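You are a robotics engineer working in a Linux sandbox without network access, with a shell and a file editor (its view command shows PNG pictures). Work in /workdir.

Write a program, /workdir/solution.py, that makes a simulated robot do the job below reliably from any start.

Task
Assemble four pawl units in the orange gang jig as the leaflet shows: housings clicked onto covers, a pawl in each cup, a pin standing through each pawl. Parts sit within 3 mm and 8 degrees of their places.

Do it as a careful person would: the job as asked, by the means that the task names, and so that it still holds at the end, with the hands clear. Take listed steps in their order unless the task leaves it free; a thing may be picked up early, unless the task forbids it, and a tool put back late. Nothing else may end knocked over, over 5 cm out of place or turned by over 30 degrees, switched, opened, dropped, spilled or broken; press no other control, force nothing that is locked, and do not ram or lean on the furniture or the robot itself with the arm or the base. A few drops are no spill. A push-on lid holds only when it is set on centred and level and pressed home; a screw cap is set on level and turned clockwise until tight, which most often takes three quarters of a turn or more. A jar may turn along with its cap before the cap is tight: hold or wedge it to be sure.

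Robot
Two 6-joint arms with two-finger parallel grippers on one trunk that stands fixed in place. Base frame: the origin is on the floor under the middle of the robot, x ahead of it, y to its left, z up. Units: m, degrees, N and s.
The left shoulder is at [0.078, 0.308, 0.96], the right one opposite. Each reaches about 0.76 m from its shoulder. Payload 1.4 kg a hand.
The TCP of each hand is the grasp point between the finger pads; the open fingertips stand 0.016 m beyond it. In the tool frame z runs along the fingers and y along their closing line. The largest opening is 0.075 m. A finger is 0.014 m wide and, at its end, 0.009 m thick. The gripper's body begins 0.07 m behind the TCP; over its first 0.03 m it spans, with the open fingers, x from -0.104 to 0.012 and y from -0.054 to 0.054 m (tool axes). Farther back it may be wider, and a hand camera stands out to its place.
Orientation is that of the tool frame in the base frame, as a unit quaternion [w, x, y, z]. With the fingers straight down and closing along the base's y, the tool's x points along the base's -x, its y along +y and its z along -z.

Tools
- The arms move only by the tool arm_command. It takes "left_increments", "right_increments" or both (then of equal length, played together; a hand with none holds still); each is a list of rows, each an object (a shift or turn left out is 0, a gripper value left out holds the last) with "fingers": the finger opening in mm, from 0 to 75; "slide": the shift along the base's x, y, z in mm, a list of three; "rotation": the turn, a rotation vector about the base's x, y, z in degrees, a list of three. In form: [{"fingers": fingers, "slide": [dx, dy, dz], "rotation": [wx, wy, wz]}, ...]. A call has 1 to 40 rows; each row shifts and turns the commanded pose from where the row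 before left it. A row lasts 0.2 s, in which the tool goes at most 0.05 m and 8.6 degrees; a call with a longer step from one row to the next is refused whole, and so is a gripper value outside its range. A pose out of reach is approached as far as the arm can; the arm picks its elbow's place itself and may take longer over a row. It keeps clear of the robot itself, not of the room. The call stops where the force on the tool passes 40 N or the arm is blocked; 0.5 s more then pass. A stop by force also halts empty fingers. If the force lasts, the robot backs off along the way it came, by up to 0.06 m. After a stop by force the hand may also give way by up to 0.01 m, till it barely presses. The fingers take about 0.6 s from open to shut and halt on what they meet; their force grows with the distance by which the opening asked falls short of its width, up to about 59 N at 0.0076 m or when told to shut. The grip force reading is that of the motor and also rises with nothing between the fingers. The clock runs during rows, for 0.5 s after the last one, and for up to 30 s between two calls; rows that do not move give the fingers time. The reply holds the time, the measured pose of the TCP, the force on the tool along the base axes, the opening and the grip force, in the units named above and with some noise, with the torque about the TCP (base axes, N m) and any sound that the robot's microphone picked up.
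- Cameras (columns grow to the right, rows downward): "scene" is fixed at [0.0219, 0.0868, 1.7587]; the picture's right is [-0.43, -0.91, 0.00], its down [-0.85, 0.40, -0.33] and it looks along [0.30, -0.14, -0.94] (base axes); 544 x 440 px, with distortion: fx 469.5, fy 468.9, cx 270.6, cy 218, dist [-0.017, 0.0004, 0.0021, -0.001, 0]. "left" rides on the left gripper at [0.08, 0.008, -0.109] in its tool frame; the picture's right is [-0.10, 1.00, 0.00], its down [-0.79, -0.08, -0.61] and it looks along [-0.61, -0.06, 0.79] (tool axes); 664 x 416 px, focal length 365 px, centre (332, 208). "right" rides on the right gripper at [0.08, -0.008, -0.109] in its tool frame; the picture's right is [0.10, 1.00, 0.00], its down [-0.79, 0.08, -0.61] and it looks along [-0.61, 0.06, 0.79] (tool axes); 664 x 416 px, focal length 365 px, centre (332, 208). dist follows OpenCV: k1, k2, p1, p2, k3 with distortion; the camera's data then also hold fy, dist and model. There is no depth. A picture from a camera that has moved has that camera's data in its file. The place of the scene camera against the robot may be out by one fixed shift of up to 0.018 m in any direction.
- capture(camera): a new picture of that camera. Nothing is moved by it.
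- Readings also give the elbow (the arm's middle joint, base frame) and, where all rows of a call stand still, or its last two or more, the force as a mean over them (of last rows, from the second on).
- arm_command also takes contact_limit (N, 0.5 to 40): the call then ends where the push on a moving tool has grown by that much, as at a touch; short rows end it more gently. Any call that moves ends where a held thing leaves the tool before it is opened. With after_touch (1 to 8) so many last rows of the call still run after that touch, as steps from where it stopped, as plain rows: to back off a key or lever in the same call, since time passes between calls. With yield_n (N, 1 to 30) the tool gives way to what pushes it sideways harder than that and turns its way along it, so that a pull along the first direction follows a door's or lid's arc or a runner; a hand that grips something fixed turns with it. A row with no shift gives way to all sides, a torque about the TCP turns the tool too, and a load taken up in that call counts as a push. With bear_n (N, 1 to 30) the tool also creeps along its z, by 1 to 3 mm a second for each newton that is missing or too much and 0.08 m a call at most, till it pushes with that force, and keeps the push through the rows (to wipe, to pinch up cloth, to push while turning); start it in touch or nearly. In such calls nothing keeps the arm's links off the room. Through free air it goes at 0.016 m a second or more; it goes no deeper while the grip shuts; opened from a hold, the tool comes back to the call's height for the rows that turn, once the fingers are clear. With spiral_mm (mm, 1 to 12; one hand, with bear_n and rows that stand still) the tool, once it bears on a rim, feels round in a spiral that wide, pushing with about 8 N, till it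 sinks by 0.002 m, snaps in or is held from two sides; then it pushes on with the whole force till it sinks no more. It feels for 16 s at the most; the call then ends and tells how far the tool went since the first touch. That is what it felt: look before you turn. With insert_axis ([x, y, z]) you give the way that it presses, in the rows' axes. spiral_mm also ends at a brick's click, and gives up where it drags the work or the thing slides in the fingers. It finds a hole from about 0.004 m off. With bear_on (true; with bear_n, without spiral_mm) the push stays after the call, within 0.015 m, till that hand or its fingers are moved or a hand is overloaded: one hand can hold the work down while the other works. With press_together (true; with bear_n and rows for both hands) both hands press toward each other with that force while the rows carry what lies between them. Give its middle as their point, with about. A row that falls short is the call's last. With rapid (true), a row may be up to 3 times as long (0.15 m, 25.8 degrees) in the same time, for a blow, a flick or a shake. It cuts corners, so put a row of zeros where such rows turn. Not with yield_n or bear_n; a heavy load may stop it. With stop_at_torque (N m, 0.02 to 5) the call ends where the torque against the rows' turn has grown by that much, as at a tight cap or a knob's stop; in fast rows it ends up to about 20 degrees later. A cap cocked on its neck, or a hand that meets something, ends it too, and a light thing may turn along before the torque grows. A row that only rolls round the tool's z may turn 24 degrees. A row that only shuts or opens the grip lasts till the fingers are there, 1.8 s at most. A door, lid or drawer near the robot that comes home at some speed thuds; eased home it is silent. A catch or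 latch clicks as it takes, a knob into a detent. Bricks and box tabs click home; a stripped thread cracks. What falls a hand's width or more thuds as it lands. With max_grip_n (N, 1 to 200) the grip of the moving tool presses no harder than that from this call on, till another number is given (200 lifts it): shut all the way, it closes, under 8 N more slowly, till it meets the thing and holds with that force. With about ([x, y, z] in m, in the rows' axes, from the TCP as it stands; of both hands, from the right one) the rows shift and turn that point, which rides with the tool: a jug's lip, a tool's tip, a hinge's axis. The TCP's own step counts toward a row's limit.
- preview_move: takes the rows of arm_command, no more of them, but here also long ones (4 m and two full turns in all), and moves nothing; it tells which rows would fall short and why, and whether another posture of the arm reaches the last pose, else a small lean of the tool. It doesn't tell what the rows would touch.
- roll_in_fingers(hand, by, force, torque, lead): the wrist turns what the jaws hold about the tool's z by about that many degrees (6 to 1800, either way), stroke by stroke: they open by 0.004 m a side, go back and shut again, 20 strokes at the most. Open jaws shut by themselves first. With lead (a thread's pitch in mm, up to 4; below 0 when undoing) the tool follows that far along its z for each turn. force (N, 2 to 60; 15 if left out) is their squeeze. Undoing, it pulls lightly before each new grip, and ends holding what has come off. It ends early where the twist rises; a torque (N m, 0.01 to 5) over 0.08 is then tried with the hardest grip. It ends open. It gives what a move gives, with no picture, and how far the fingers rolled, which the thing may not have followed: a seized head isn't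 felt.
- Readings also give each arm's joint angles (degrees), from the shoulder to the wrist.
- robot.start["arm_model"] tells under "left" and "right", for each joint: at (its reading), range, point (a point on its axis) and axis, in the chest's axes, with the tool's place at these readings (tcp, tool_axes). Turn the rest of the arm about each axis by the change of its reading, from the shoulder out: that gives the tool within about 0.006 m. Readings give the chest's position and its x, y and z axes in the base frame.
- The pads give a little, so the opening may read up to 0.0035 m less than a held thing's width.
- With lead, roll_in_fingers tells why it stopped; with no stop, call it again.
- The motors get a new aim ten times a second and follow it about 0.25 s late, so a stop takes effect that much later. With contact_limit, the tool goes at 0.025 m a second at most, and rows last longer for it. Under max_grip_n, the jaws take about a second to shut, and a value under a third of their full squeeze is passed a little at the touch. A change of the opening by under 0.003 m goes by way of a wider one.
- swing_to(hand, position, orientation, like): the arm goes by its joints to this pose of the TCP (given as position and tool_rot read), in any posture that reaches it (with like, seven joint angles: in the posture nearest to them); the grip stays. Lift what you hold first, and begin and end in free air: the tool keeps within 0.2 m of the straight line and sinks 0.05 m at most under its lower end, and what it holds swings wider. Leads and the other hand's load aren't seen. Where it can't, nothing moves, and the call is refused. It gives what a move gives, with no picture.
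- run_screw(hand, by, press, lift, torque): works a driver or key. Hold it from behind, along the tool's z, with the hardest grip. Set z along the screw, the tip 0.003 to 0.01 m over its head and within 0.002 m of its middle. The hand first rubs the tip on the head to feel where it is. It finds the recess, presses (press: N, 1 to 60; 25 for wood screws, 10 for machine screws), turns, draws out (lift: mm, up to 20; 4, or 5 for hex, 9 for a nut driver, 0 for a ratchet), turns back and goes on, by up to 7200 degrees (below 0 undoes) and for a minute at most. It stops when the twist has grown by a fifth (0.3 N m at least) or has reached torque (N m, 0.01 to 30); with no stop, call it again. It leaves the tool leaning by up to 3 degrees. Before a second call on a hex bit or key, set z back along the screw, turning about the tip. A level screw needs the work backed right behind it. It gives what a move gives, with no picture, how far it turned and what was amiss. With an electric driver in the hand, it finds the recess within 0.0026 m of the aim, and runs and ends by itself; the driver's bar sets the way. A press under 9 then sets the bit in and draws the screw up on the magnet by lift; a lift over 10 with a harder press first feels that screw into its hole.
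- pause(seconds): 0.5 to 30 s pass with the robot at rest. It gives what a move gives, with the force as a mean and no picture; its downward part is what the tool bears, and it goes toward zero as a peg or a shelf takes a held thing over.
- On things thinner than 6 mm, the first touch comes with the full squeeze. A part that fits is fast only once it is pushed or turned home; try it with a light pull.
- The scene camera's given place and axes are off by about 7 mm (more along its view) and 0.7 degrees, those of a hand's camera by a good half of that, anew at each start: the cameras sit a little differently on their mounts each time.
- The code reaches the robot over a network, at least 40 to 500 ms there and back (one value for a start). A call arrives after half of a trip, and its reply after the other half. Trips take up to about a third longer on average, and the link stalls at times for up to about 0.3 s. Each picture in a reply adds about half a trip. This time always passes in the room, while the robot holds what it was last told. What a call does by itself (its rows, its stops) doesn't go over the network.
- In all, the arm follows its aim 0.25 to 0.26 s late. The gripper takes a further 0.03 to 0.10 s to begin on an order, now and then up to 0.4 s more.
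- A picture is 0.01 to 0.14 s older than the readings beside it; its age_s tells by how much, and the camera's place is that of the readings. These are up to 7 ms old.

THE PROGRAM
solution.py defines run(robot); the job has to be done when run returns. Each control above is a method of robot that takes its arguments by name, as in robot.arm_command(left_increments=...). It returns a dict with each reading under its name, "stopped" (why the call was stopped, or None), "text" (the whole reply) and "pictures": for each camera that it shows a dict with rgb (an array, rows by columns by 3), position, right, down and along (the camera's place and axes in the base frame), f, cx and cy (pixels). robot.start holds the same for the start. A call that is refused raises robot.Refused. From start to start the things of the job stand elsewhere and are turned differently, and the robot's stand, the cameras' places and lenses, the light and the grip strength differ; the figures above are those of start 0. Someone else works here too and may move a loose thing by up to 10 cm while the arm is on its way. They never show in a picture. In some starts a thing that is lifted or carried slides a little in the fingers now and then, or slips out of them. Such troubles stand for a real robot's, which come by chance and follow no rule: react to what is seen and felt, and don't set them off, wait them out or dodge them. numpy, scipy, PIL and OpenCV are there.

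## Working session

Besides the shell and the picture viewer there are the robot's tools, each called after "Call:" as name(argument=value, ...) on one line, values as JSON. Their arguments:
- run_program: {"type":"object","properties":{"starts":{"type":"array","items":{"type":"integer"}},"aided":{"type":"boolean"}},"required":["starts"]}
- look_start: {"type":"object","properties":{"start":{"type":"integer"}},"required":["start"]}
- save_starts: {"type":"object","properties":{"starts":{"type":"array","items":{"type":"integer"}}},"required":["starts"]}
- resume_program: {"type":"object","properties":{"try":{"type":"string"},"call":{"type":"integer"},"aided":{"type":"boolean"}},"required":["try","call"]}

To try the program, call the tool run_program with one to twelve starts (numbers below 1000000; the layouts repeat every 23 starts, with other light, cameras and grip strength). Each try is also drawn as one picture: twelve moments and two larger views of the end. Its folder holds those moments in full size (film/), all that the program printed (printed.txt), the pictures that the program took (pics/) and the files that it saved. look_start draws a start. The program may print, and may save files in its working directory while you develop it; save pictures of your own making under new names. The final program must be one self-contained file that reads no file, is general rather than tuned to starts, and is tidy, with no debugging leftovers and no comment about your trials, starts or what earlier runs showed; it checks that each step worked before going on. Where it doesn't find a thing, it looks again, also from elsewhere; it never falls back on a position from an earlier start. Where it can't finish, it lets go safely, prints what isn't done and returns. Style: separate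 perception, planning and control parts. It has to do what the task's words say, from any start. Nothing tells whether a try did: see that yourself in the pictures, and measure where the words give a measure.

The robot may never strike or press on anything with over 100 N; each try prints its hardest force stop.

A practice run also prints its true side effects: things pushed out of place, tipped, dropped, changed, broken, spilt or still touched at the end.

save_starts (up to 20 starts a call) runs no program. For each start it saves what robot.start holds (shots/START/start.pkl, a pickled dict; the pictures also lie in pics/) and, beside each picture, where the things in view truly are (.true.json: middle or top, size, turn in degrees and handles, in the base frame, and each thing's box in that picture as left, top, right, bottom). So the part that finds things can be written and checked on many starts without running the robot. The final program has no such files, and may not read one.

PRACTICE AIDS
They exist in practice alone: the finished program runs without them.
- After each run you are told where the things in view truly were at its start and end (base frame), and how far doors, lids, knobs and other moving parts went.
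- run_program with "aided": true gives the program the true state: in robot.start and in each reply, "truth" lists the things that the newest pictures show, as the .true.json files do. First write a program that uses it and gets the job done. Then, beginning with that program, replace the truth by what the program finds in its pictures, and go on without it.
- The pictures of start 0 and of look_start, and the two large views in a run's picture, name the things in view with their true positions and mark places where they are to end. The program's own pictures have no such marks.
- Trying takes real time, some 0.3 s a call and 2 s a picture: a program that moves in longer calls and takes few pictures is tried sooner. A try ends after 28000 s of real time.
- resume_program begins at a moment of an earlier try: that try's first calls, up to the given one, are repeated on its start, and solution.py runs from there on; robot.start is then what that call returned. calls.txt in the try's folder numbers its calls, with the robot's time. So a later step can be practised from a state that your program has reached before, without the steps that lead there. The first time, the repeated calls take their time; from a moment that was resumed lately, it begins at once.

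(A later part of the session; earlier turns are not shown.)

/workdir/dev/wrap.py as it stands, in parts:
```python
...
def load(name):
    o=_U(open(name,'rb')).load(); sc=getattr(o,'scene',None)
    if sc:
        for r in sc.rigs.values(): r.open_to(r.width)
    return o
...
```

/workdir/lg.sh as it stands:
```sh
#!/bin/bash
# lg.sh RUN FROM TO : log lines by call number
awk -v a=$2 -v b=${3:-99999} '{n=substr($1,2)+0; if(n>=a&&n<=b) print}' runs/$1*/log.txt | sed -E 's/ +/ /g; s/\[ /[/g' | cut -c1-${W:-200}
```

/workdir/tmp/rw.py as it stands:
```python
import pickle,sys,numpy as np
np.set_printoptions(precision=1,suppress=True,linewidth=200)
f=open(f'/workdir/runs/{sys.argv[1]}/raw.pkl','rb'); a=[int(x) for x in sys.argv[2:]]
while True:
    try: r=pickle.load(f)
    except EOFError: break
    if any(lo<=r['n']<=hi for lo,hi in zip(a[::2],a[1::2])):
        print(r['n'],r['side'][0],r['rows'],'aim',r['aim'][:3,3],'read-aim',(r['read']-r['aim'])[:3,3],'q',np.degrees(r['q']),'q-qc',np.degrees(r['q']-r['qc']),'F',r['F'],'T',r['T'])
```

```bash
cd /workdir && W=150 ./lg.sh 037_start101 1151 1300 | grep -v "adopt" | head -40;  python3 tmp/rw.py 037_start101 1152 1185 | cut -c1-170; cat > tmp/m4.py <<'EOF'
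import pickle,numpy as np
np.set_printoptions(precision=2,suppress=True,linewidth=200)
f=open('/workdir/runs/037_start101/raw.pkl','rb'); last=None
while True:
    try: r=pickle.load(f)
    except EOFError: break
    if r['side']=='left' and (last is None or np.abs(r['terms'][:3]-last).max()>1.0):
        last=r['terms'][:3].copy(); print(r['n'],r['terms'][:3],np.degrees(r['terms'][3:]))
EOF
python3 tmp/m4.py
```

```text
[1151 2726s] look left 0.2s shift [0.68 0.14] han0.83/698 str0.68/785
[1151 2726s] SEARCHED pawl [563. 191. 9.] ['[583.5 272.1 7.6] yaw -99.6 tilt 0.1']
[1151 2726s] GRIP pawl [583.5 272.1 7.6] yaw -99.6 tilt 0.1 left True w 8 tip [0. 0. 5.7] roll 0 goal [324.8 70.9 48.7] yaw -2.6 tilt 0.3 lean 0 0
[1152 2734s] move l [566.5 214.5 90. ] by 16.0 err [8.05 1.28 7.63] rot [0.55 -0.36 -0.02] F [6.9, -0.5, 0.0] w 75.3
[1153 2737s] move l [583.6 272.1 90. ] by 57.5 err [7. 0.59 10.37] rot [0.92 -0.41 0.33] F [3.3, -0.5, 0.0] w 75.3
[1154 2740s] move l [583.6 272.1 62.6] by 38.4 err [3.34 -0.95 8.99] rot [0.44 -0.14 0.03] F [-7.3, -0.3, -0.6] w 75.3
[1155 2745s] fingers 15.6 16.2 jitter [4.9 1.3 6.5]
[1156 2745s] look left 0.3s shift [1.64 0.43] han0.81/746 str0.83/499 paw0.81/107
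[1157 2751s] move l [583.7 272.2 42.5] by 36.3 err [3.61 -1.13 7.67] rot [0.68 -0.25 -0.09] F [-2.6, 0.1, -1.0] w 16.2
[1158 2751s] look left 0.2s shift [1.38 0.07] han0.76/742 str0.87/530 paw0.84/109
[1159 2755s] move l [583.8 272.2 33.4] by 18.3 err [2.48 -1.54 5.54] rot [0.35 0.53 0.02] F [-0.4, 0.5, -0.1] w 16.2
[1160 2755s] look left 0.3s shift [1.13 0.06] han0.70/736 str0.88/529 paw0.81/105
1152 l 4 aim [545.7 237.  830.1] read-aim [10.1  1.8  4.1] q [ 0.  66.5 36.6 81.4 84.  89.9] q-qc [  0.1   5.1 -11.    6.2   0.8   0.2] F [6.9, -0.5, 0.0] T [-0.02, -0.02
1153 l 6 aim [559.3 296.7 828.5] read-aim [ 9.9 -1.2  8.5] q [ -3.1  65.8  35.3  83.   93.3 107.5] q-qc [  0.4   4.8 -11.4   6.7   0.7   0.6] F [3.3, -0.5, 0.0] T [-0.03,
1154 l 4 aim [559.7 293.7 802.4] read-aim [ 6.  -0.3  5.7] q [ -3.1  65.   43.7  75.8  92.7 107.2] q-qc [ 0.5  2.8 -6.9  4.6  1.1  0.8] F [-7.3, -0.3, -0.6] T [0.04, -0.0
1155 l 5 aim [562.7 292.6 808.5] read-aim [7.7 0.4 6.4] q [ -2.8  66.7  38.6  79.1  93.3 107.6] q-qc [ 0.4  3.7 -8.8  5.5  1.   0.7] F [-0.1, 0.5, -0.4] T [0.0, -0.06, -0
1157 l 10 aim [561.5 295.2 782.6] read-aim [ 4.7 -0.9  3.9] q [ -3.1  66.2  46.2  72.   93.  106.9] q-qc [ 0.6  2.6 -6.2  4.4  1.3  0.8] F [-2.6, 0.1, -1.0] T [0.02, -0.0
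1159 l 5 aim [557.4 295.4 765.1] read-aim [ 8.  -1.1 10.5] q [ -3.2  68.1  45.   72.2  92.8 106.8] q-qc [ 0.6  2.6 -7.7  5.5  1.1  0.9] F [-0.4, 0.5, -0.1] T [0.05, 0.02,
1161 l 1 aim [560.5 295.6 776.2] read-aim [ 6.  -0.2  5.5] q [ -3.   69.1  41.4  75.2  93.8 107. ] q-qc [ 0.3  3.1 -7.5  5.   0.8  0.6] F [0.8, -1.5, -1.0] T [-0.02, -0.0
1162 l 1 aim [562.5 292.8 782.9] read-aim [7.7 0.8 6.8] q [ -2.8  70.7  36.5  78.6  93.7 107.2] q-qc [ 0.3  3.8 -9.2  5.7  1.   0.5] F [1.6, 0.3, -0.3] T [0.0, 0.02, -0.0
1163 l 1 aim [565.2 292.9 790.5] read-aim [3.3 0.7 1.8] q [ -2.7  72.5  32.2  82.2  93.9 107.3] q-qc [ 0.2  4.6 -9.6  6.3  0.7  0.4] F [1.9, 0.4, 0.1] T [-0.04, 0.0, 0.0]
1164 l 1 aim [560.1 292.7 778.9] read-aim [ 1.9 -0.3  2.1] q [ -2.6  76.9  26.3  86.6  94.  107.4] q-qc [  0.3   6.  -12.4   8.1   0.6   0.5] F [8.0, 0.6, -2.4] T [-0.01,
1165 l 1 aim [555.  291.6 774.6] read-aim [4.9 0.1 4.6] q [ -2.4  77.5  25.6  87.4  94.2 107.6] q-qc [  0.2   4.6 -10.3   6.1   0.6   0.5] F [-6.6, -0.1, 0.3] T [-0.01, -
1166 l 1 aim [553.1 290.9 774. ] read-aim [3.4 0.8 3.9] q [ -2.5  77.2  26.5  87.5  94.2 107.7] q-qc [ 0.1  4.2 -9.2  5.7  0.4  0.4] F [-5.8, -0.7, 0.8] T [-0.04, 0.04, -
1167 l 1 aim [550.3 291.  773.5] read-aim [5.8 0.5 4.8] q [ -2.4  77.   26.9  87.4  94.3 107.7] q-qc [ 0.2  3.9 -9.   5.1  0.6  0.4] F [-5.8, -0.7, 0.9] T [0.01, -0.03, -
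1168 l 1 aim [549.8 290.8 773.4] read-aim [3.9 0.8 4.7] q [ -2.4  76.5  27.9  87.2  94.4 107.7] q-qc [ 0.1  3.5 -8.1  5.   0.5  0.4] F [-2.4, 0.0, 0.6] T [-0.05, -0.03, -
1169 l 1 aim [547.6 290.9 773.1] read-aim [6.4 0.7 7.4] q [ -2.3  76.4  27.5  87.7  94.8 107.9] q-qc [ 0.2  3.5 -8.8  5.1  0.8  0.6] F [5.4, 0.6, -0.3] T [-0.04, -0.01, -
1170 l 1 aim [547.6 290.9 774.8] read-aim [5.9 0.6 5.6] q [ -2.2  76.4  27.5  87.8  94.8 107.9] q-qc [ 0.1  3.6 -8.7  5.   0.5  0.4] F [-1.0, 0.6, 1.0] T [-0.05, 0.0, 0.0
1171 l 1 aim [547.  290.8 774.6] read-aim [6.5 0.7 5.8] q [ -2.2  76.4  27.5  87.8  94.8 107.9] q-qc [ 0.1  3.6 -8.7  4.9  0.4  0.4] F [-0.6, 0.0, 0.1] T [0.0, 0.01, 0.0]
1172 l 1 aim [546.9 290.8 774.2] read-aim [6.6 0.7 6.2] q [ -2.2  76.4  27.5  87.8  94.8 107.9] q-qc [ 0.1  3.6 -8.7  4.9  0.4  0.4] F [0.2, 0.5, 0.0] T [0.0, -0.03, -0.0
1173 l 1 aim [546.6 290.7 773.7] read-aim [5.4 0.9 6.7] q [ -2.3  75.2  29.9  86.6  94.7 107.9] q-qc [ 0.1  2.4 -6.4  3.7  0.4  0.4] F [-6.1, -0.6, -0.2] T [-0.03, -0.03,
1174 l 1 aim [545.2 290.9 772.8] read-aim [ 9.3  0.4 11.4] q [ -2.2  73.5  32.4  84.7  94.8 107.9] q-qc [ 0.2  1.  -4.9  2.3  0.4  0.3] F [0.9, -0.5, -1.1] T [0.0, -0.03,
1175 l 1 aim [547.8 290.6 776.2] read-aim [5.8 2.1 5.6] q [ -2.3  74.4  31.1  85.6  95.  108. ] q-qc [ 0.   3.2 -7.7  4.6  0.6  0.5] F [6.0, -0.3, -0.5] T [0.01, -0.01, 0
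1176 l 1 aim [547.4 292.  775.4] read-aim [5.7 0.3 5.9] q [ -2.2  74.4  31.3  85.5  95.1 108. ] q-qc [ 0.2  2.6 -6.7  3.9  0.5  0.3] F [-1.0, 0.5, -0.6] T [-0.02, -0.01, 
1177 l 1 aim [546.9 291.6 774.9] read-aim [6.3 0.2 6.8] q [ -2.2  74.5  30.9  85.8  95.1 108. ] q-qc [ 0.2  2.8 -7.2  4.2  0.5  0.4] F [3.2, -0.5, -0.4] T [-0.02, 0.03, -
1178 l 1 aim [557.3 291.5 781.5] read-aim [2.9 2.5 1.8] q [ -2.3  73.7  32.   83.6  95.5 108.1] q-qc [ 0.   2.8 -6.   3.7  0.8  0.4] F [-7.6, 1.3, -0.6] T [0.01, -0.03, 0
1179 l 1 aim [560.6 291.9 783.9] read-aim [3.8 1.4 0.9] q [ -2.2  74.1  30.7  83.6  95.5 108.1] q-qc [ 0.2  3.8 -7.9  4.7  1.1  0.4] F [-6.2, 0.0, 0.0] T [0.03, -0.03, 0.
1180 l 1 aim [562.5 291.  785.7] read-aim [6.9 2.3 6.9] q [ -2.1  72.2  32.6  81.9  95.5 108.1] q-qc [ 0.1  1.8 -5.3  2.7  1.1  0.3] F [-8.7, -1.1, 0.2] T [0.0, -0.05, 0.
1181 l 1 aim [565.  291.1 793.6] read-aim [3.4 1.9 1.9] q [ -2.1  71.5  33.5  81.7  95.5 108.1] q-qc [ 0.1  2.5 -5.5  3.3  1.   0.4] F [-8.1, -0.1, -0.2] T [0.0, -0.06, 0
1182 l 1 aim [560.  292.2 781.7] read-aim [6.9 0.8 9.6] q [ -2.   72.   33.4  81.8  95.9 108.3] q-qc [ 0.2  1.9 -6.2  3.6  0.8  0.6] F [-3.1, -0.6, 0.9] T [0.0, 0.0, -0.0
1183 l 1 aim [559.3 292.3 780.1] read-aim [7.9 0.3 9.6] q [ -2.   72.6  32.6  82.2  95.8 108.3] q-qc [ 0.1  2.4 -7.1  4.   0.4  0.3] F [-1.3, -0.2, -0.4] T [-0.04, 0.0, 0
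1184 l 1 aim [559.9 291.9 779.6] read-aim [ 7.3  0.7 10. ] q [ -2.   72.6  32.6  82.2  95.8 108.3] q-qc [ 0.1  2.  -6.4  3.7  0.5  0.4] F [-0.8, -0.6, 0.5] T [-0.02, 0.02
1185 l 1 aim [559.9 291.9 779.3] read-aim [5.9 0.9 6.4] q [ -1.9  74.2  30.3  83.7  96.  108.3] q-qc [ 0.1  3.6 -8.7  5.2  0.6  0.4] F [-4.5, 0.5, 1.4] T [0.01, 0.0, 0.01
4 [0. 0. 0.] [0.   0.   0.   0.16 0.18 0.22 0.22 0.25 0.2  0.   0.02 0.   0.   0.   0.  ]
256 [-3.37  3.77 -3.27] [ 0.54  0.65 -0.13  0.16  0.19  0.28  0.08  0.24  0.26  0.    0.02  0.01 -0.   -0.   -0.  ]
258 [-3.37  3.97 -5.12] [ 0.58  0.7  -0.24  0.16  0.21  0.26  0.09  0.25  0.25  0.    0.03  0.   -0.   -0.   -0.  ]
262 [-4.37  3.81 -5.38] [ 0.7   0.66 -0.25  0.16  0.18  0.26  0.09  0.26  0.24  0.    0.03  0.   -0.   -0.   -0.  ]
391 [-5.31  3.75 -4.29] [ 0.54  0.85 -0.1   0.16  0.16  0.24  0.09  0.41  0.25  0.    0.03  0.01 -0.   -0.   -0.  ]
392 [-5.01  1.32 -0.86] [ 0.25  0.76  0.17  0.15  0.16  0.24  0.09  0.41  0.25  0.    0.03  0.01 -0.   -0.   -0.  ]
514 [-3.18  0.32  0.33] [ 0.31  0.75  0.04  0.17  0.16  0.25  0.08  0.41  0.26  0.    0.03  0.01 -0.   -0.   -0.  ]
519 [-1.49  0.15  1.22] [ 0.25  0.52  0.01  0.17  0.13  0.24  0.08  0.41  0.26  0.    0.03  0.01 -0.   -0.   -0.  ]
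575 [-0.47  0.01  1.69] [ 0.18  0.14  0.11  0.16  0.12  0.23  0.08  0.4   0.25  0.    0.03  0.01 -0.   -0.   -0.  ]
1047 [ 0.17 -1.01  2.23] [ 0.11  0.13  0.12  0.15  0.12  0.21  0.1   0.36  0.24  0.    0.03  0.   -0.   -0.   -0.  ]
1140 [-1.46 -0.51  0.68] [ 0.39 -0.44 -0.39  0.14  0.12  0.21  0.11  0.34  0.24  0.    0.03  0.   -0.   -0.   -0.  ]
1142 [-2.45 -0.   -0.4 ] [ 0.5  -0.31 -0.37  0.14  0.12  0.21  0.11  0.34  0.24  0.    0.03  0.   -0.   -0.   -0.  ]
1144 [-3.82 -0.51 -1.58] [ 0.26  0.03 -0.33  0.14  0.13  0.21  0.11  0.33  0.24  0.    0.03  0.   -0.01 -0.   -0.  ]
1146 [-3.27 -0.23 -0.55] [-0.02 -0.17 -0.24  0.15  0.13  0.21  0.11  0.34  0.24  0.    0.03  0.   -0.01 -0.   -0.  ]
1155 [-2.76 -0.74  0.46] [-0.37 -0.44 -0.2   0.15  0.1   0.21  0.1   0.35  0.24  0.    0.03  0.   -0.01 -0.   -0.  ]
1441 [-2.88 -0.5  -0.87] [-0.61 -0.42 -0.2   0.16  0.11  0.2   0.1   0.35  0.24  0.    0.03  0.   -0.01 -0.   -0.  ]
1514 [-3.14 -0.92 -1.88] [-0.31 -0.31 -0.2   0.17  0.11  0.2   0.09  0.36  0.24  0.    0.03  0.   -0.01 -0.   -0.  ]
1696 [-4.01 -0.39 -5.08] [-0.53 -0.32 -0.31  0.17  0.11  0.2   0.09  0.37  0.24  0.    0.03  0.   -0.01 -0.   -0.  ]
1702 [-3.47 -0.18 -4.01] [-0.35  0.37  0.02  0.17  0.12  0.2   0.1   0.37  0.24  0.    0.03  0.   -0.01 -0.   -0.  ]
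1713 [-2.32 -0.08 -3.55] [-0.09  0.29 -0.    0.17  0.11  0.2   0.1   0.36  0.24  0.    0.03  0.   -0.01 -0.   -0.  ]
1872 [-1.7  -0.09 -2.54] [-0.05  0.13  0.02  0.17  0.12  0.2   0.1   0.36  0.24  0.    0.03  0.   -0.01 -0.   -0.  ]
1913 [-1.01  0.32 -1.51] [-0.1   0.03  0.07  0.17  0.12  0.18  0.1   0.36  0.24  0.    0.03  0.01 -0.01 -0.   -0.  ]
1961 [ 0.02 -0.28 -0.62] [-0.04 -0.08  0.04  0.17  0.12  0.2   0.1   0.36  0.24  0.    0.03  0.   -0.01 -0.   -0.  ]
```

```bash
cd /workdir && cat > tmp/m5.py <<'EOF'
import pickle,numpy as np,glob
np.set_printoptions(precision=2,suppress=True,linewidth=200)
bins=[10,25,32,40,48,56,70,90,130]
for fn in sorted(glob.glob('/workdir/runs/03[567]_*/raw.pkl')):
    f=open(fn,'rb'); R=[]
    while True:
        try: R.append(pickle.load(f))
        except Exception: break
    for side in('left','right'):
        r=[x for x in R if x['side']==side]; rows=[]
        for a,b in zip(r,r[1:]):
            if b['rows']==1 and b['n']==a['n']+1:
                d=(b['read']-a['read'])[:3,3]-(b['aim']-a['aim'])[:3,3]
                rows.append((np.degrees(b['q'][2]),np.linalg.norm(d),np.hypot(*b['F'][:2])))
        rows=np.array(rows).reshape(-1,3); k=np.digitize(rows[:,0],bins)
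        print(fn.split('/')[3][:13].ljust(13),side[0],' '.join(f'{bins[i-1]}:{(k==i).sum():3d} {np.median(rows[k==i,1]):.1f} {np.median(rows[k==i,2]):.1f} |' if (k==i).sum()>2 else ' '*16 for i in range(1,len(bins))))
EOF
python3 tmp/m5.py
```

```text
036_start110  l                                                    40:  3 2.8 3.7 | 48:  3 1.6 3.9 |                  70: 11 1.3 1.5 | 90: 66 1.0 0.9 |
036_start110  r                  25:  9 3.0 4.5 | 32:  3 3.4 3.5 | 40: 38 1.5 2.9 | 48: 45 0.7 1.9 | 56:200 1.1 1.9 | 70:439 0.8 1.2 |                 
036_start112  l                                   32:  5 1.4 3.9 | 40: 10 3.2 3.6 | 48:  9 0.8 1.2 | 56: 24 0.9 1.3 | 70: 55 1.1 1.3 | 90: 30 1.3 1.1 |
036_start112  r                                   32: 13 2.9 8.9 | 40:  5 1.5 5.8 | 48:  7 1.4 1.3 | 56:148 0.7 1.4 | 70:167 0.9 0.9 | 90: 37 1.3 1.5 |
036_start94   l                                                                                      56:  8 1.0 1.7 | 70: 32 1.5 1.5 | 90: 98 1.4 1.1 |
036_start94   r                                                                                      56: 17 4.1 1.6 | 70: 62 1.5 1.5 | 90:452 1.0 1.1 |
036_start96   l                                                    40:  3 1.4 0.6 | 48:  5 3.7 2.4 | 56:  3 2.8 0.5 |                  90: 88 1.2 1.0 |
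036_start96   r 10: 13 1.8 2.2 | 25: 27 2.2 4.6 | 32: 49 1.5 3.9 | 40: 80 1.3 2.8 | 48:121 1.3 2.9 | 56: 31 0.9 2.1 | 70:  3 2.8 1.0 | 90:  5 1.9 3.7 |
037_start100  l                                                                     48:  4 3.0 2.6 | 56: 10 3.0 2.2 | 70: 21 1.6 1.0 | 90: 26 1.2 1.2 |
037_start100  r                                                                                      56: 40 2.3 2.7 | 70: 62 1.6 1.3 | 90: 42 1.5 1.1 |
037_start101  l 10: 91 5.4 2.9 | 25:146 2.4 3.5 | 32:178 1.3 2.4 | 40: 42 1.2 2.3 | 48: 49 1.4 2.4 | 56:153 0.9 2.3 | 70:169 1.0 1.7 | 90:139 0.9 1.5 |
037_start101  r                                                    40: 17 2.2 7.6 | 48: 53 1.3 1.7 | 56: 88 1.0 1.3 | 70: 20 1.2 2.4 | 90: 30 1.1 2.0 |
037_start104  l 10:  6 2.3 3.5 | 25:  3 1.3 2.8 | 32:  7 1.3 5.1 | 40: 19 2.1 4.7 | 48: 52 1.7 2.2 | 56: 29 1.1 1.9 |                  90: 27 1.0 1.1 |
037_start104  r                                   32: 30 2.0 4.2 | 40: 48 2.3 3.8 | 48:  6 3.3 5.2 |                  70: 72 1.3 1.3 | 90: 50 1.6 1.2 |
037_start93   l                                                    40: 16 2.0 2.4 | 48:  4 1.0 3.9 | 56:  3 0.6 1.1 | 70: 38 1.6 1.3 | 90: 21 1.3 1.1 |
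037_start93   r                                                    40:  3 1.9 2.4 | 48: 40 1.7 2.9 | 56: 40 1.4 0.8 | 70: 50 1.5 1.6 |                 
037_start95   l                                                                                      56:  7 0.4 0.6 | 70:  8 1.0 1.2 | 90: 44 1.1 1.1 |
037_start95   r                                                                                                                                        
037_start97   l                                                                     48: 10 2.1 2.0 | 56: 17 1.8 2.3 | 70: 39 0.8 1.0 | 90: 43 1.2 1.2 |
037_start97   r                                                    40: 15 1.5 2.7 | 48: 69 1.9 1.4 | 56:102 0.8 1.2 |                  90: 40 0.9 0.9 |
```

```bash
cd /workdir && W=170 ./lg.sh 037_start104 112 160 | grep -v "adopt\|creep\|fingers" | head -60; for s in 100 104 97 93; do echo == $s; W=150 ./lg.sh 037_start$s 0 | grep "GRIP \|EXAMINED pawl" | awk '{print $1,$3,$4,$5,$6,$7,$8,$9,$10,$11,$12,$13}' | head -36; done
```

```text
[112 264s] move r [452.9 -388.3 44.6] by 25.3 err [-0.19 -0.2 1.37] rot [0.22 0.12 -0.11] F [-0.3, -0.4, 0.4] w 75.1
[113 264s] look right 0.2s shift [0.18 0.05] han0.73/701 cov0.91/765
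[114 267s] move r [452.9 -388.3 28.1] by 18.0 err [-0.62 0.17 0.5 ] rot [0.26 0.11 -0.06] F [0.6, -0.1, 0.2] w 75.1
[115 267s] look right 0.2s shift [0.38 0.07] han0.69/668 cov0.88/766
[120 272s] look right 0.2s shift [0.42 0.07] han0.68/668 cov0.88/770
[122 275s] look right 0.2s shift [0.58 0.11] cov0.86/767
[122 275s] GRIPPED w 69.5 [0.9 -0.3 -0.1 -0.1 0.5 -0. ]
[123 279s] move r [451.2 -387.7 71.8] by 45.0 err [-1.69 0.02 -1.29] rot [0.07 0.12 -0. ] F [0.0, 1.4, -1.1] w 69.5
[124 279s] look right 0.1s shift [0.42 0.14] cov0.87/770 rac0.99/49
[124 279s] PICKED cover w 69.5 inhand [0.9 -0.3 -0.1 -0.1 0.5 -0. ]
[125 281s] move r [449.9 -387.9 90. ] by 19.1 err [-0.97 0.17 -1.26] rot [0.02 0.09 0.05] F [-0.1, 0.7, -1.3] w 69.5
[126 287s] TEXT stopped in row 25 (right hand): the held thing left the tool; the commanded pose is now the measured one | right joints allow a turn about the tool's z of
[126 287s] TROUBLE the arm was stopped: stopped in row 25 (right hand): the held thing left the tool; the commanded pose is now the measured one
[127 289s] LOSE cover [447.05 -125.6 80.07]
[129 294s] move r [443.9 -127.3 131.1] by 40.0 err [0.26 -3.45 -0.95] rot [0.16 -0.01 -0.4 ] F [0.2, -0.5, -0.6] w 13.4
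[130 296s] move r [417.3 -125.7 171.7] by 49.7 err [2.36 -3.03 1.68] rot [0.05 -0.08 -0.66] F [1.5, -0.5, -0.3] w 13.4
[132 298s] look right 0.6s shift [0.37 0.12] han0.88/698 hou0.73/321 jig0.78/1652 str0.83/294 rac0.83/435 cov0.93/306 cov0.94/348 cov0.94/339
[132 298s] SEARCHED cover [447. -126. 10.] ['[460.7 -195. 0. ] yaw -90.2 tilt 0.0']
[132 298s] GRIP cover [460.7 -195. 0. ] yaw -90.2 tilt 0.0 right True w 58 tip [1.6 0. 11.2] roll 0 goal [385.2 21.6 17.6] yaw -0.1 tilt 0.1 lean 16 16
[133 308s] move r [460.7 -191.9 90. ] by 112.1 err [1.03 -2.99 -1.11] rot [-0.03 -0.04 -0.18] F [0.5, 0.5, 0.1] w 74.8
[134 310s] move r [460.7 -191.8 72.8] by 16.4 err [-0.12 -1.09 1.4 ] rot [-0. -0.08 -0.3 ] F [-1.6, 0.4, 0.4] w 74.8
[135 310s] look right 0.4s shift [0.85 0.1 ] han0.77/698 rac0.79/812 pin0.44/57 pin0.49/64 pin0.56/78 cov0.93/668
[136 313s] move r [460.8 -191.8 46. ] by 27.5 err [-1.37 0.07 -0.61] rot [-0.24 0.17 0.02] F [-0.4, -0.6, 0.0] w 74.8
[137 313s] look right 0.4s shift [0.36 0.05] han0.63/698 rac0.97/526 pin0.58/57 pin0.65/73 pin0.28/11 cov0.92/699
[138 316s] move r [460.8 -191.7 29.5] by 16.0 err [-1.54 0.18 -0.19] rot [-0.14 -0.03 0.06] F [0.1, 0.7, 0.0] w 74.8
[139 316s] look right 0.6s shift [0.17 0.04] han0.54/698 rac0.99/446 pin0.13/12 pin0.69/81 cov0.90/717
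[141 320s] look right 0.3s shift [0.33 0.07] cov0.91/592 rac0.98/497 pin0.66/62 pin0.69/82
[141 320s] GRIPPED w 56.9 [0.1 -0. -0.5 -0.1 -0.1 0.3]
[142 324s] move r [459.9 -191.6 73.6] by 45.0 err [0.04 0.07 -0.18] rot [-0.05 0.15 -0.03] F [-2.1, 0.0, -0.8] w 56.9
[143 324s] look right 0.4s shift [0.55 0.15] cov0.90/592 rac0.80/905 pin0.44/56 pin0.49/67 pin0.60/75
[143 324s] PICKED cover w 56.9 inhand [0.1 -0. -0.5 -0.1 -0.1 0.2]
[144 327s] move r [460.4 -191.4 90. ] by 16.3 err [-0.77 -0.27 -1.26] rot [-0.01 0.06 -0.01] F [0.4, -0.3, -0.5] w 56.9
[145 332s] move r [381.8 21.6 91.8] by 227.1 err [-0.13 -1.12 0.36] rot [0.05 0.18 -0.34] F [-1.5, -2.0, -0.9] w 56.9
[146 332s] look right 0.9s shift [0.93 0.24] cov0.60/595 hou0.83/654 hou0.89/94 jig0.73/1510 str0.85/174 rac0.95/339 cov0.93/225 cov0.86/595 cov0.88/144
[147 336s] move r [381.8 21.6 70.8] by 20.8 err [0.56 -0.03 0.75] rot [0.19 -0.25 -0.01] F [2.3, 3.6, 0.0] w 56.9
[148 336s] look right 0.6s shift [0.92 0.19] cov0.69/601 hou0.83/531 hou0.86/81 jig0.66/1578 str0.85/132 rac0.95/315 cov0.90/189 cov0.87/616 cov0.89/240
[149 340s] move r [381.9 21.6 44.3] by 26.6 err [0.06 0.4 2.79] rot [0.08 -0.02 0.31] F [-0.7, 1.0, 3.0] w 56.9
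[150 340s] look right 0.5s shift [0.77 0.18] cov0.82/535 hou0.88/402 jig0.59/1706 rac0.99/222 cov0.88/129 cov0.92/496 cov0.91/240
[150 340s] DOWN [-0.2 -0.5 1.2] yaw 0.1 tilt 0.3 inhand [4.6 -0.2 27.8] w 56.9
[152 346s] move r [382.2 21.8 92.4] by 45.0 err [-0.14 -0.19 -0.78] rot [0.15 -0.19 0.05] F [-0.4, 0.1, -1.0] w 67.3
[153 346s] look right 0.6s shift [0.71 0.15] han0.89/695 hou0.84/516 hou0.91/97 hou0.82/24 jig0.60/2138 str0.88/177 rac0.96/327 cov0.90/189 cov0.90/605 cov0.92/351
[153 346s] EXAMINED cover [-0.3 -0.3 1.3] yaw 0.4 tilt 0.1 [0.88 605.16] at [385. 22.] hyaw False shank False
[153 346s] GRIP housing [457.4 146. -0. ] yaw 163.1 tilt 0.1 left True w 22 tip [0. 0. 21.5] roll 0 goal [385.2 21.6 36.9] yaw -0.1 tilt 0.1 lean 0 0
[154 356s] move r [270. -450. 240.] by 506.2 err [-0.25 0.32 0.84] rot [-0.06 0.14 0.22] F [1.1, 0.2, -0.6] w 67.3
[155 360s] move l [457.4 145.9 83.8] by 322.3 err [1.3 2.29 -0.77] rot [0.1 0. -0.05] F [-1.6, 0.9, 0.3] w 75.2
[157 362s] look left 0.5s shift [1.33 0.23] han0.78/654 hou0.88/1104 hou0.92/117 hou0.87/99 jig0.72/644 str0.98/156 cov0.89/393
[158 365s] move l [457.2 146. 56.8] by 26.7 err [-1.06 0.36 -0.12] rot [0.24 0.27 0.13] F [-0.3, -0.2, 0.3] w 38.0
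[159 365s] look left 0.4s shift [0.23 0.1 ] han0.77/654 hou0.83/1041 hou0.83/185 hou0.85/69 jig0.77/587 cov0.90/359 cov0.79/61
[160 368s] move l [457.2 145.9 40.4] by 16.4 err [-0. 0.79 -0.48] rot [-0.16 0.29 0.15] F [1.0, 0.9, 0.8] w 38.0
== 100
[31 GRIP cover [443.7 -189.2 0.1] yaw -127.5 tilt 0.1 right True
[52 GRIP cover [314.3 -278. 0.1] yaw 90.5 tilt 0.0 right True
[73 GRIP cover [397.1 -389. -0.1] yaw -48.7 tilt 0.1 right True
[100 GRIP cover [288.9 -434.6 -0. ] yaw 71.2 tilt 0.1 right
[124 GRIP housing [334.3 126. 0.1] yaw 118.4 tilt 0.2 left True
[153 GRIP housing [464.4 120.4 -0.1] yaw -179.2 tilt 0.2 left True
[181 GRIP housing [419.9 308.6 0.1] yaw -175.3 tilt 0.1 left True
[210 GRIP housing [712. 262.1 -0.2] yaw 155.6 tilt 0.0 left False
[234 GRIP housing [293.8 172.5 0.9] yaw -150.5 tilt 0.4 right True
[273 GRIP pawl [541.7 107.8 15.5] yaw 27.9 tilt 0.1 left True
[317 EXAMINED pawl [-0.7 -0.3 -0.7] yaw -2.1 tilt 1.1 [0.92 313.65]
[317 GRIP pawl [529.8 156.5 7.7] yaw -14.5 tilt 0.3 left True
[364 EXAMINED pawl [0.4 0.1 -0.7] yaw 0.9 tilt 0.8 [0.94 313.43]
[364 GRIP pawl [544.7 196. 15.7] yaw -52.2 tilt 0.1 left True
[414 EXAMINED pawl [1. -0.4 -0.7] yaw 1.1 tilt 0.7 [0.89 320.4
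[414 GRIP pawl [546.3 240.2 15.7] yaw -92.3 tilt 0.3 left True
[456 EXAMINED pawl [0. 0.4 -0.7] yaw -0.7 tilt 1.1 [0.93 322.7
[456 GRIP pin [529.8 -199. 7. ] yaw -2.0 tilt 0.3 right
[514 EXAMINED pawl [-0.2 0.1 -0.4] yaw 1.1 tilt 0.3 [0.78 277.31]
[514 GRIP pin [528.9 -242.8 6.6] yaw -1.9 tilt 1.1 right True
[591 EXAMINED pawl [-0. 0.2 -0.4] yaw 1.0 tilt 0.2 [0.86 277.19]
[591 GRIP pin [527.4 -286.8 6.7] yaw -1.9 tilt 0.2 right True
[672 EXAMINED pawl [0.2 0.4 -0.4] yaw -1.0 tilt 1.0 [0.89 277.23]
[672 GRIP pin [525.9 -330.6 6.4] yaw -1.9 tilt 0.5 right True
[744 EXAMINED pawl [0.1 -0.1 -0.6] yaw 0.4 tilt 0.5 [0.81 286.96]
[751 EXAMINED pawl [0.2 0.3 -0.5] yaw -0.8 tilt 0.8 [0.82 275.22]
[757 EXAMINED pawl [0.1 -0. -0.5] yaw 0.7 tilt 0.9 [0.79 279.51]
[763 EXAMINED pawl [-0.1 0. -0.6] yaw 0.8 tilt 0.8 [0.82 263.22]
[770 EXAMINED pawl [-0.3 -0.1 -0.4] yaw 0.7 tilt 0.6 [0.81 261.7
== 104
[28 GRIP cover [367.2 -199.4 0.1] yaw -173.3 tilt 0.1 right True
[50 GRIP cover [451.6 -236.5 -0. ] yaw -11.0 tilt 0.1 right
[78 GRIP cover [652.5 -316.7 0.1] yaw 24.2 tilt 0.0 right True
[107 GRIP cover [458.8 -389.4 -0. ] yaw -174.3 tilt 0.1 right
[132 GRIP cover [460.7 -195. 0. ] yaw -90.2 tilt 0.0 right
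[153 GRIP housing [457.4 146. -0. ] yaw 163.1 tilt 0.1 left
[179 GRIP housing [329.8 187.4 0.1] yaw -105.2 tilt 0.1 left True
[203 GRIP housing [389. 359.1 -0.1] yaw -82.2 tilt 0.1 left True
[246 GRIP housing [559.2 392.1 -0.1] yaw -73.7 tilt 0.1 left True
[292 GRIP pawl [592.1 124.8 15.7] yaw 30.2 tilt 0.4 left True
[370 EXAMINED pawl [-0.4 -0.6 -0.7] yaw -1.6 tilt 0.9 [0.94 333.79]
[370 GRIP pawl [592.1 168.9 15.7] yaw -10.2 tilt 0.6 left True
[437 EXAMINED pawl [-0.4 1. -0.7] yaw 0.1 tilt 0.6 [0.92 326.79]
[437 GRIP pawl [592. 213.2 15.7] yaw -50.0 tilt 0.6 left True
[526 EXAMINED pawl [-1.2 -0.2 -0.5] yaw -2.4 tilt 0.6 [0.81 246.63]
[526 GRIP pawl [592.1 257.2 15.7] yaw -90.2 tilt 0.2 left True
[578 EXAMINED pawl [-0.2 1.1 -0.7] yaw -1.4 tilt 0.6 [0.91 302.78]
[578 GRIP pin [591.1 -183.2 7.1] yaw -0.1 tilt 0.4 right True
[671 EXAMINED pawl [-0.3 0.1 -0.5] yaw -0.4 tilt 0.2 [0.92 287.24]
[671 GRIP pin [591.3 -227. 7. ] yaw -0.1 tilt 0.2 right
[771 EXAMINED pawl [-0.3 -0.3 -0.6] yaw 1.9 tilt 0.5 [0.92 270.81]
[771 GRIP pin [591.2 -271. 7. ] yaw -0.1 tilt 0.1 right
[847 EXAMINED pawl [0.2 -0.1 -0.6] yaw 1.0 tilt 1.1 [0.92 286.63]
[847 GRIP pin [591. -314.9 6.9] yaw -0.1 tilt 0.4 right True
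[948 EXAMINED pawl [0.3 0.5 -0.5] yaw -4.3 tilt 0.4 [0.72 257.23]
[956 EXAMINED pawl [-0.3 0. -0.5] yaw -1.1 tilt 0.3 [0.95 297.35]
[963 EXAMINED pawl [0.4 0.4 -0.7] yaw -4.4 tilt 0.4 [0.84 243.82]
[970 EXAMINED pawl [-0.4 -0.3 -0.6] yaw 1.9 tilt 0.5 [0.9 291.86]
[976 EXAMINED pawl [0.1 -0.1 -0.6] yaw 1.4 tilt 0.4 [0.87 287.88]
== 97
[31 GRIP cover [581.4 -58.8 0. ] yaw 90.2 tilt 0.0 right
[55 GRIP cover [386.2 -141.5 0.2] yaw 121.8 tilt 0.1 right True
[80 GRIP cover [506.1 -152.8 0.2] yaw 120.1 tilt 0.1 right True
[102 GRIP cover [508.4 -262.3 0.1] yaw 125.1 tilt 0.0 right False
[127 GRIP cover [491.3 -223.7 0.3] yaw -89.9 tilt 0.5 right True
[151 GRIP cover [394.5 -263.4 0.2] yaw -158.2 tilt 0.1 right True
[177 GRIP housing [497.7 242.5 -0.1] yaw -5.5 tilt 0.1 left True
[202 GRIP housing [367.1 242.9 0.2] yaw -11.8 tilt 0.2 left True
[231 GRIP housing [400.1 439.1 0.1] yaw -40.5 tilt 0.2 left True
[254 GRIP housing [585.2 415.3 -0. ] yaw -162.8 tilt 0.1 left
[278 GRIP housing [418.7 224.7 0.5] yaw -180.0 tilt 0.2 left True
[313 GRIP pawl [579. 213.7 7.7] yaw -31.0 tilt 0.4 left True
[372 EXAMINED pawl [0.2 -1.2 -0.6] yaw -1.6 tilt 0.5 [0.93 300.9
[372 GRIP pawl [594.2 262.2 15.9] yaw -50.3 tilt 0.0 left True
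[428 EXAMINED pawl [-0.9 -0.2 -0.7] yaw 0.2 tilt 0.8 [0.86 274.78]
[428 GRIP pawl [582.6 298.5 7.8] yaw -96.1 tilt 0.3 left False
[474 GRIP pawl [356.1 189.7 0.1] yaw 151.0 tilt 0.3 left True
[525 EXAMINED pawl [-0.4 0.9 -0.6] yaw -2.6 tilt 0.4 [0.96 289.53]
[525 GRIP pawl [582.2 171.5 10.6] yaw 34.4 tilt 31.0 left False
[563 GRIP pawl [353.1 189.1 0.1] yaw -3.8 tilt 0.7 left True
[610 EXAMINED pawl [0.4 -1.5 -0.6] yaw 3.7 tilt 0.7 [0.92 290.99]
[610 GRIP pin [592.6 -133.5 7. ] yaw -0.1 tilt 0.2 right
[690 EXAMINED pawl [0. 0.4 -0.6] yaw 0.0 tilt 0.5 [0.92 272.09]
[690 GRIP pin [592.2 -177.8 6.8] yaw -0.1 tilt 0.3 right True
[776 EXAMINED pawl [0. 0.1 -0.6] yaw -0.1 tilt 1.0 [0.76 283.11]
[776 GRIP pin [592.1 -221.3 6.9] yaw -0.1 tilt 0.2 right True
[874 EXAMINED pawl [-0. 0.1 -0.6] yaw 1.0 tilt 0.6 [0.8 265.6]
[874 GRIP pin [591.8 -265.5 6.9] yaw -0.1 tilt 0.6 right True
[1009 EXAMINED pawl [-0.7 -0.4 -0.3] yaw -1.8 tilt 1.3 [0.72 225.24]
[1015 EXAMINED pawl [-0.1 0.1 -0.4] yaw 0.7 tilt 0.4 [0.77 252.44]
[1022 EXAMINED pawl [-0.5 -0.4 -0.4] yaw -1.2 tilt 1.0 [0.86 260.34]
[1029 EXAMINED pawl [-0.1 0.4 -0.5] yaw 0.1 tilt 0.7 [0.85 260.57]
[1036 EXAMINED pawl [-0. 0.1 -0.6] yaw 0.7 tilt 0.3 [0.89 269.63]
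== 93
[27 GRIP cover [488.4 -89.6 0.1] yaw 12.6 tilt 0.1 right True
[54 GRIP cover [357.8 -157.5 0.2] yaw 15.1 tilt 0.0 right True
[78 GRIP cover [480. -200.6 0.1] yaw -21.0 tilt 0.1 right True
[102 GRIP cover [647.5 -306.5 -0.1] yaw 23.1 tilt 0.1 right True
[131 GRIP housing [381.2 250.3 0.2] yaw -98.5 tilt 0.2 left True
[158 GRIP housing [503.2 302.4 -0.1] yaw -2.6 tilt 0.1 left True
[187 GRIP housing [363.9 350.6 0.1] yaw 6.4 tilt 0.1 left True
[217 GRIP housing [451.5 456.1 0. ] yaw 18.8 tilt 0.1 left
[299 GRIP pawl [585.9 269.2 15.2] yaw -9.8 tilt 0.2 left True
[371 EXAMINED pawl [-0.2 -0.2 -0.7] yaw -0.3 tilt 0.2 [0.96 323.27]
[371 GRIP pawl [585.3 313.1 15.6] yaw -49.9 tilt 0.2 left True
[426 EXAMINED pawl [0.1 -0. -0.6] yaw 0.7 tilt 0.6 [0.93 304.81]
[440 GRIP pawl [598.7 218.9 14. ] yaw 27.8 tilt 111.5 left
[464 GRIP pawl [593.3 352.9 11.6] yaw -86.5 tilt 43.5 left False
[514 GRIP pawl [348.4 303.6 0.1] yaw -118.7 tilt 0.8 left True
[562 EXAMINED pawl [-0.6 0.2 -0.6] yaw -2.0 tilt 0.4 [0.96 320.38]
[562 GRIP pin [586.5 -82.9 7.3] yaw 0.3 tilt 0.5 right True
[661 EXAMINED pawl [-0. 0. -0.6] yaw 0.7 tilt 0.7 [0.86 274.3
[661 GRIP pin [586.7 -126.6 7.2] yaw 0.3 tilt 0.4 right True
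[724 EXAMINED pawl [-0. 0.1 -0.6] yaw -0.9 tilt 0.3 [0.82 244.63]
[724 GRIP pin [587.9 -169.5 7.1] yaw 0.4 tilt 0.6 right True
[805 EXAMINED pawl [-0.3 -0.4 -0.5] yaw -10.0 tilt 0.9 [0.81 205.56]
[825 EXAMINED pawl [-0.4 0.4 -0.5] yaw -3.6 tilt 0.4 [0.94 288.56]
[831 EXAMINED pawl [-0.1 0. -0.5] yaw 0.8 tilt 0.2 [0.9 243.27]
[840 EXAMINED pawl [-0.5 0.4 -0.5] yaw -3.6 tilt 0.3 [0.88 282.12]
[847 EXAMINED pawl [-0.1 0. -0.5] yaw 0.4 tilt 0.2 [0.92 275.33]
```

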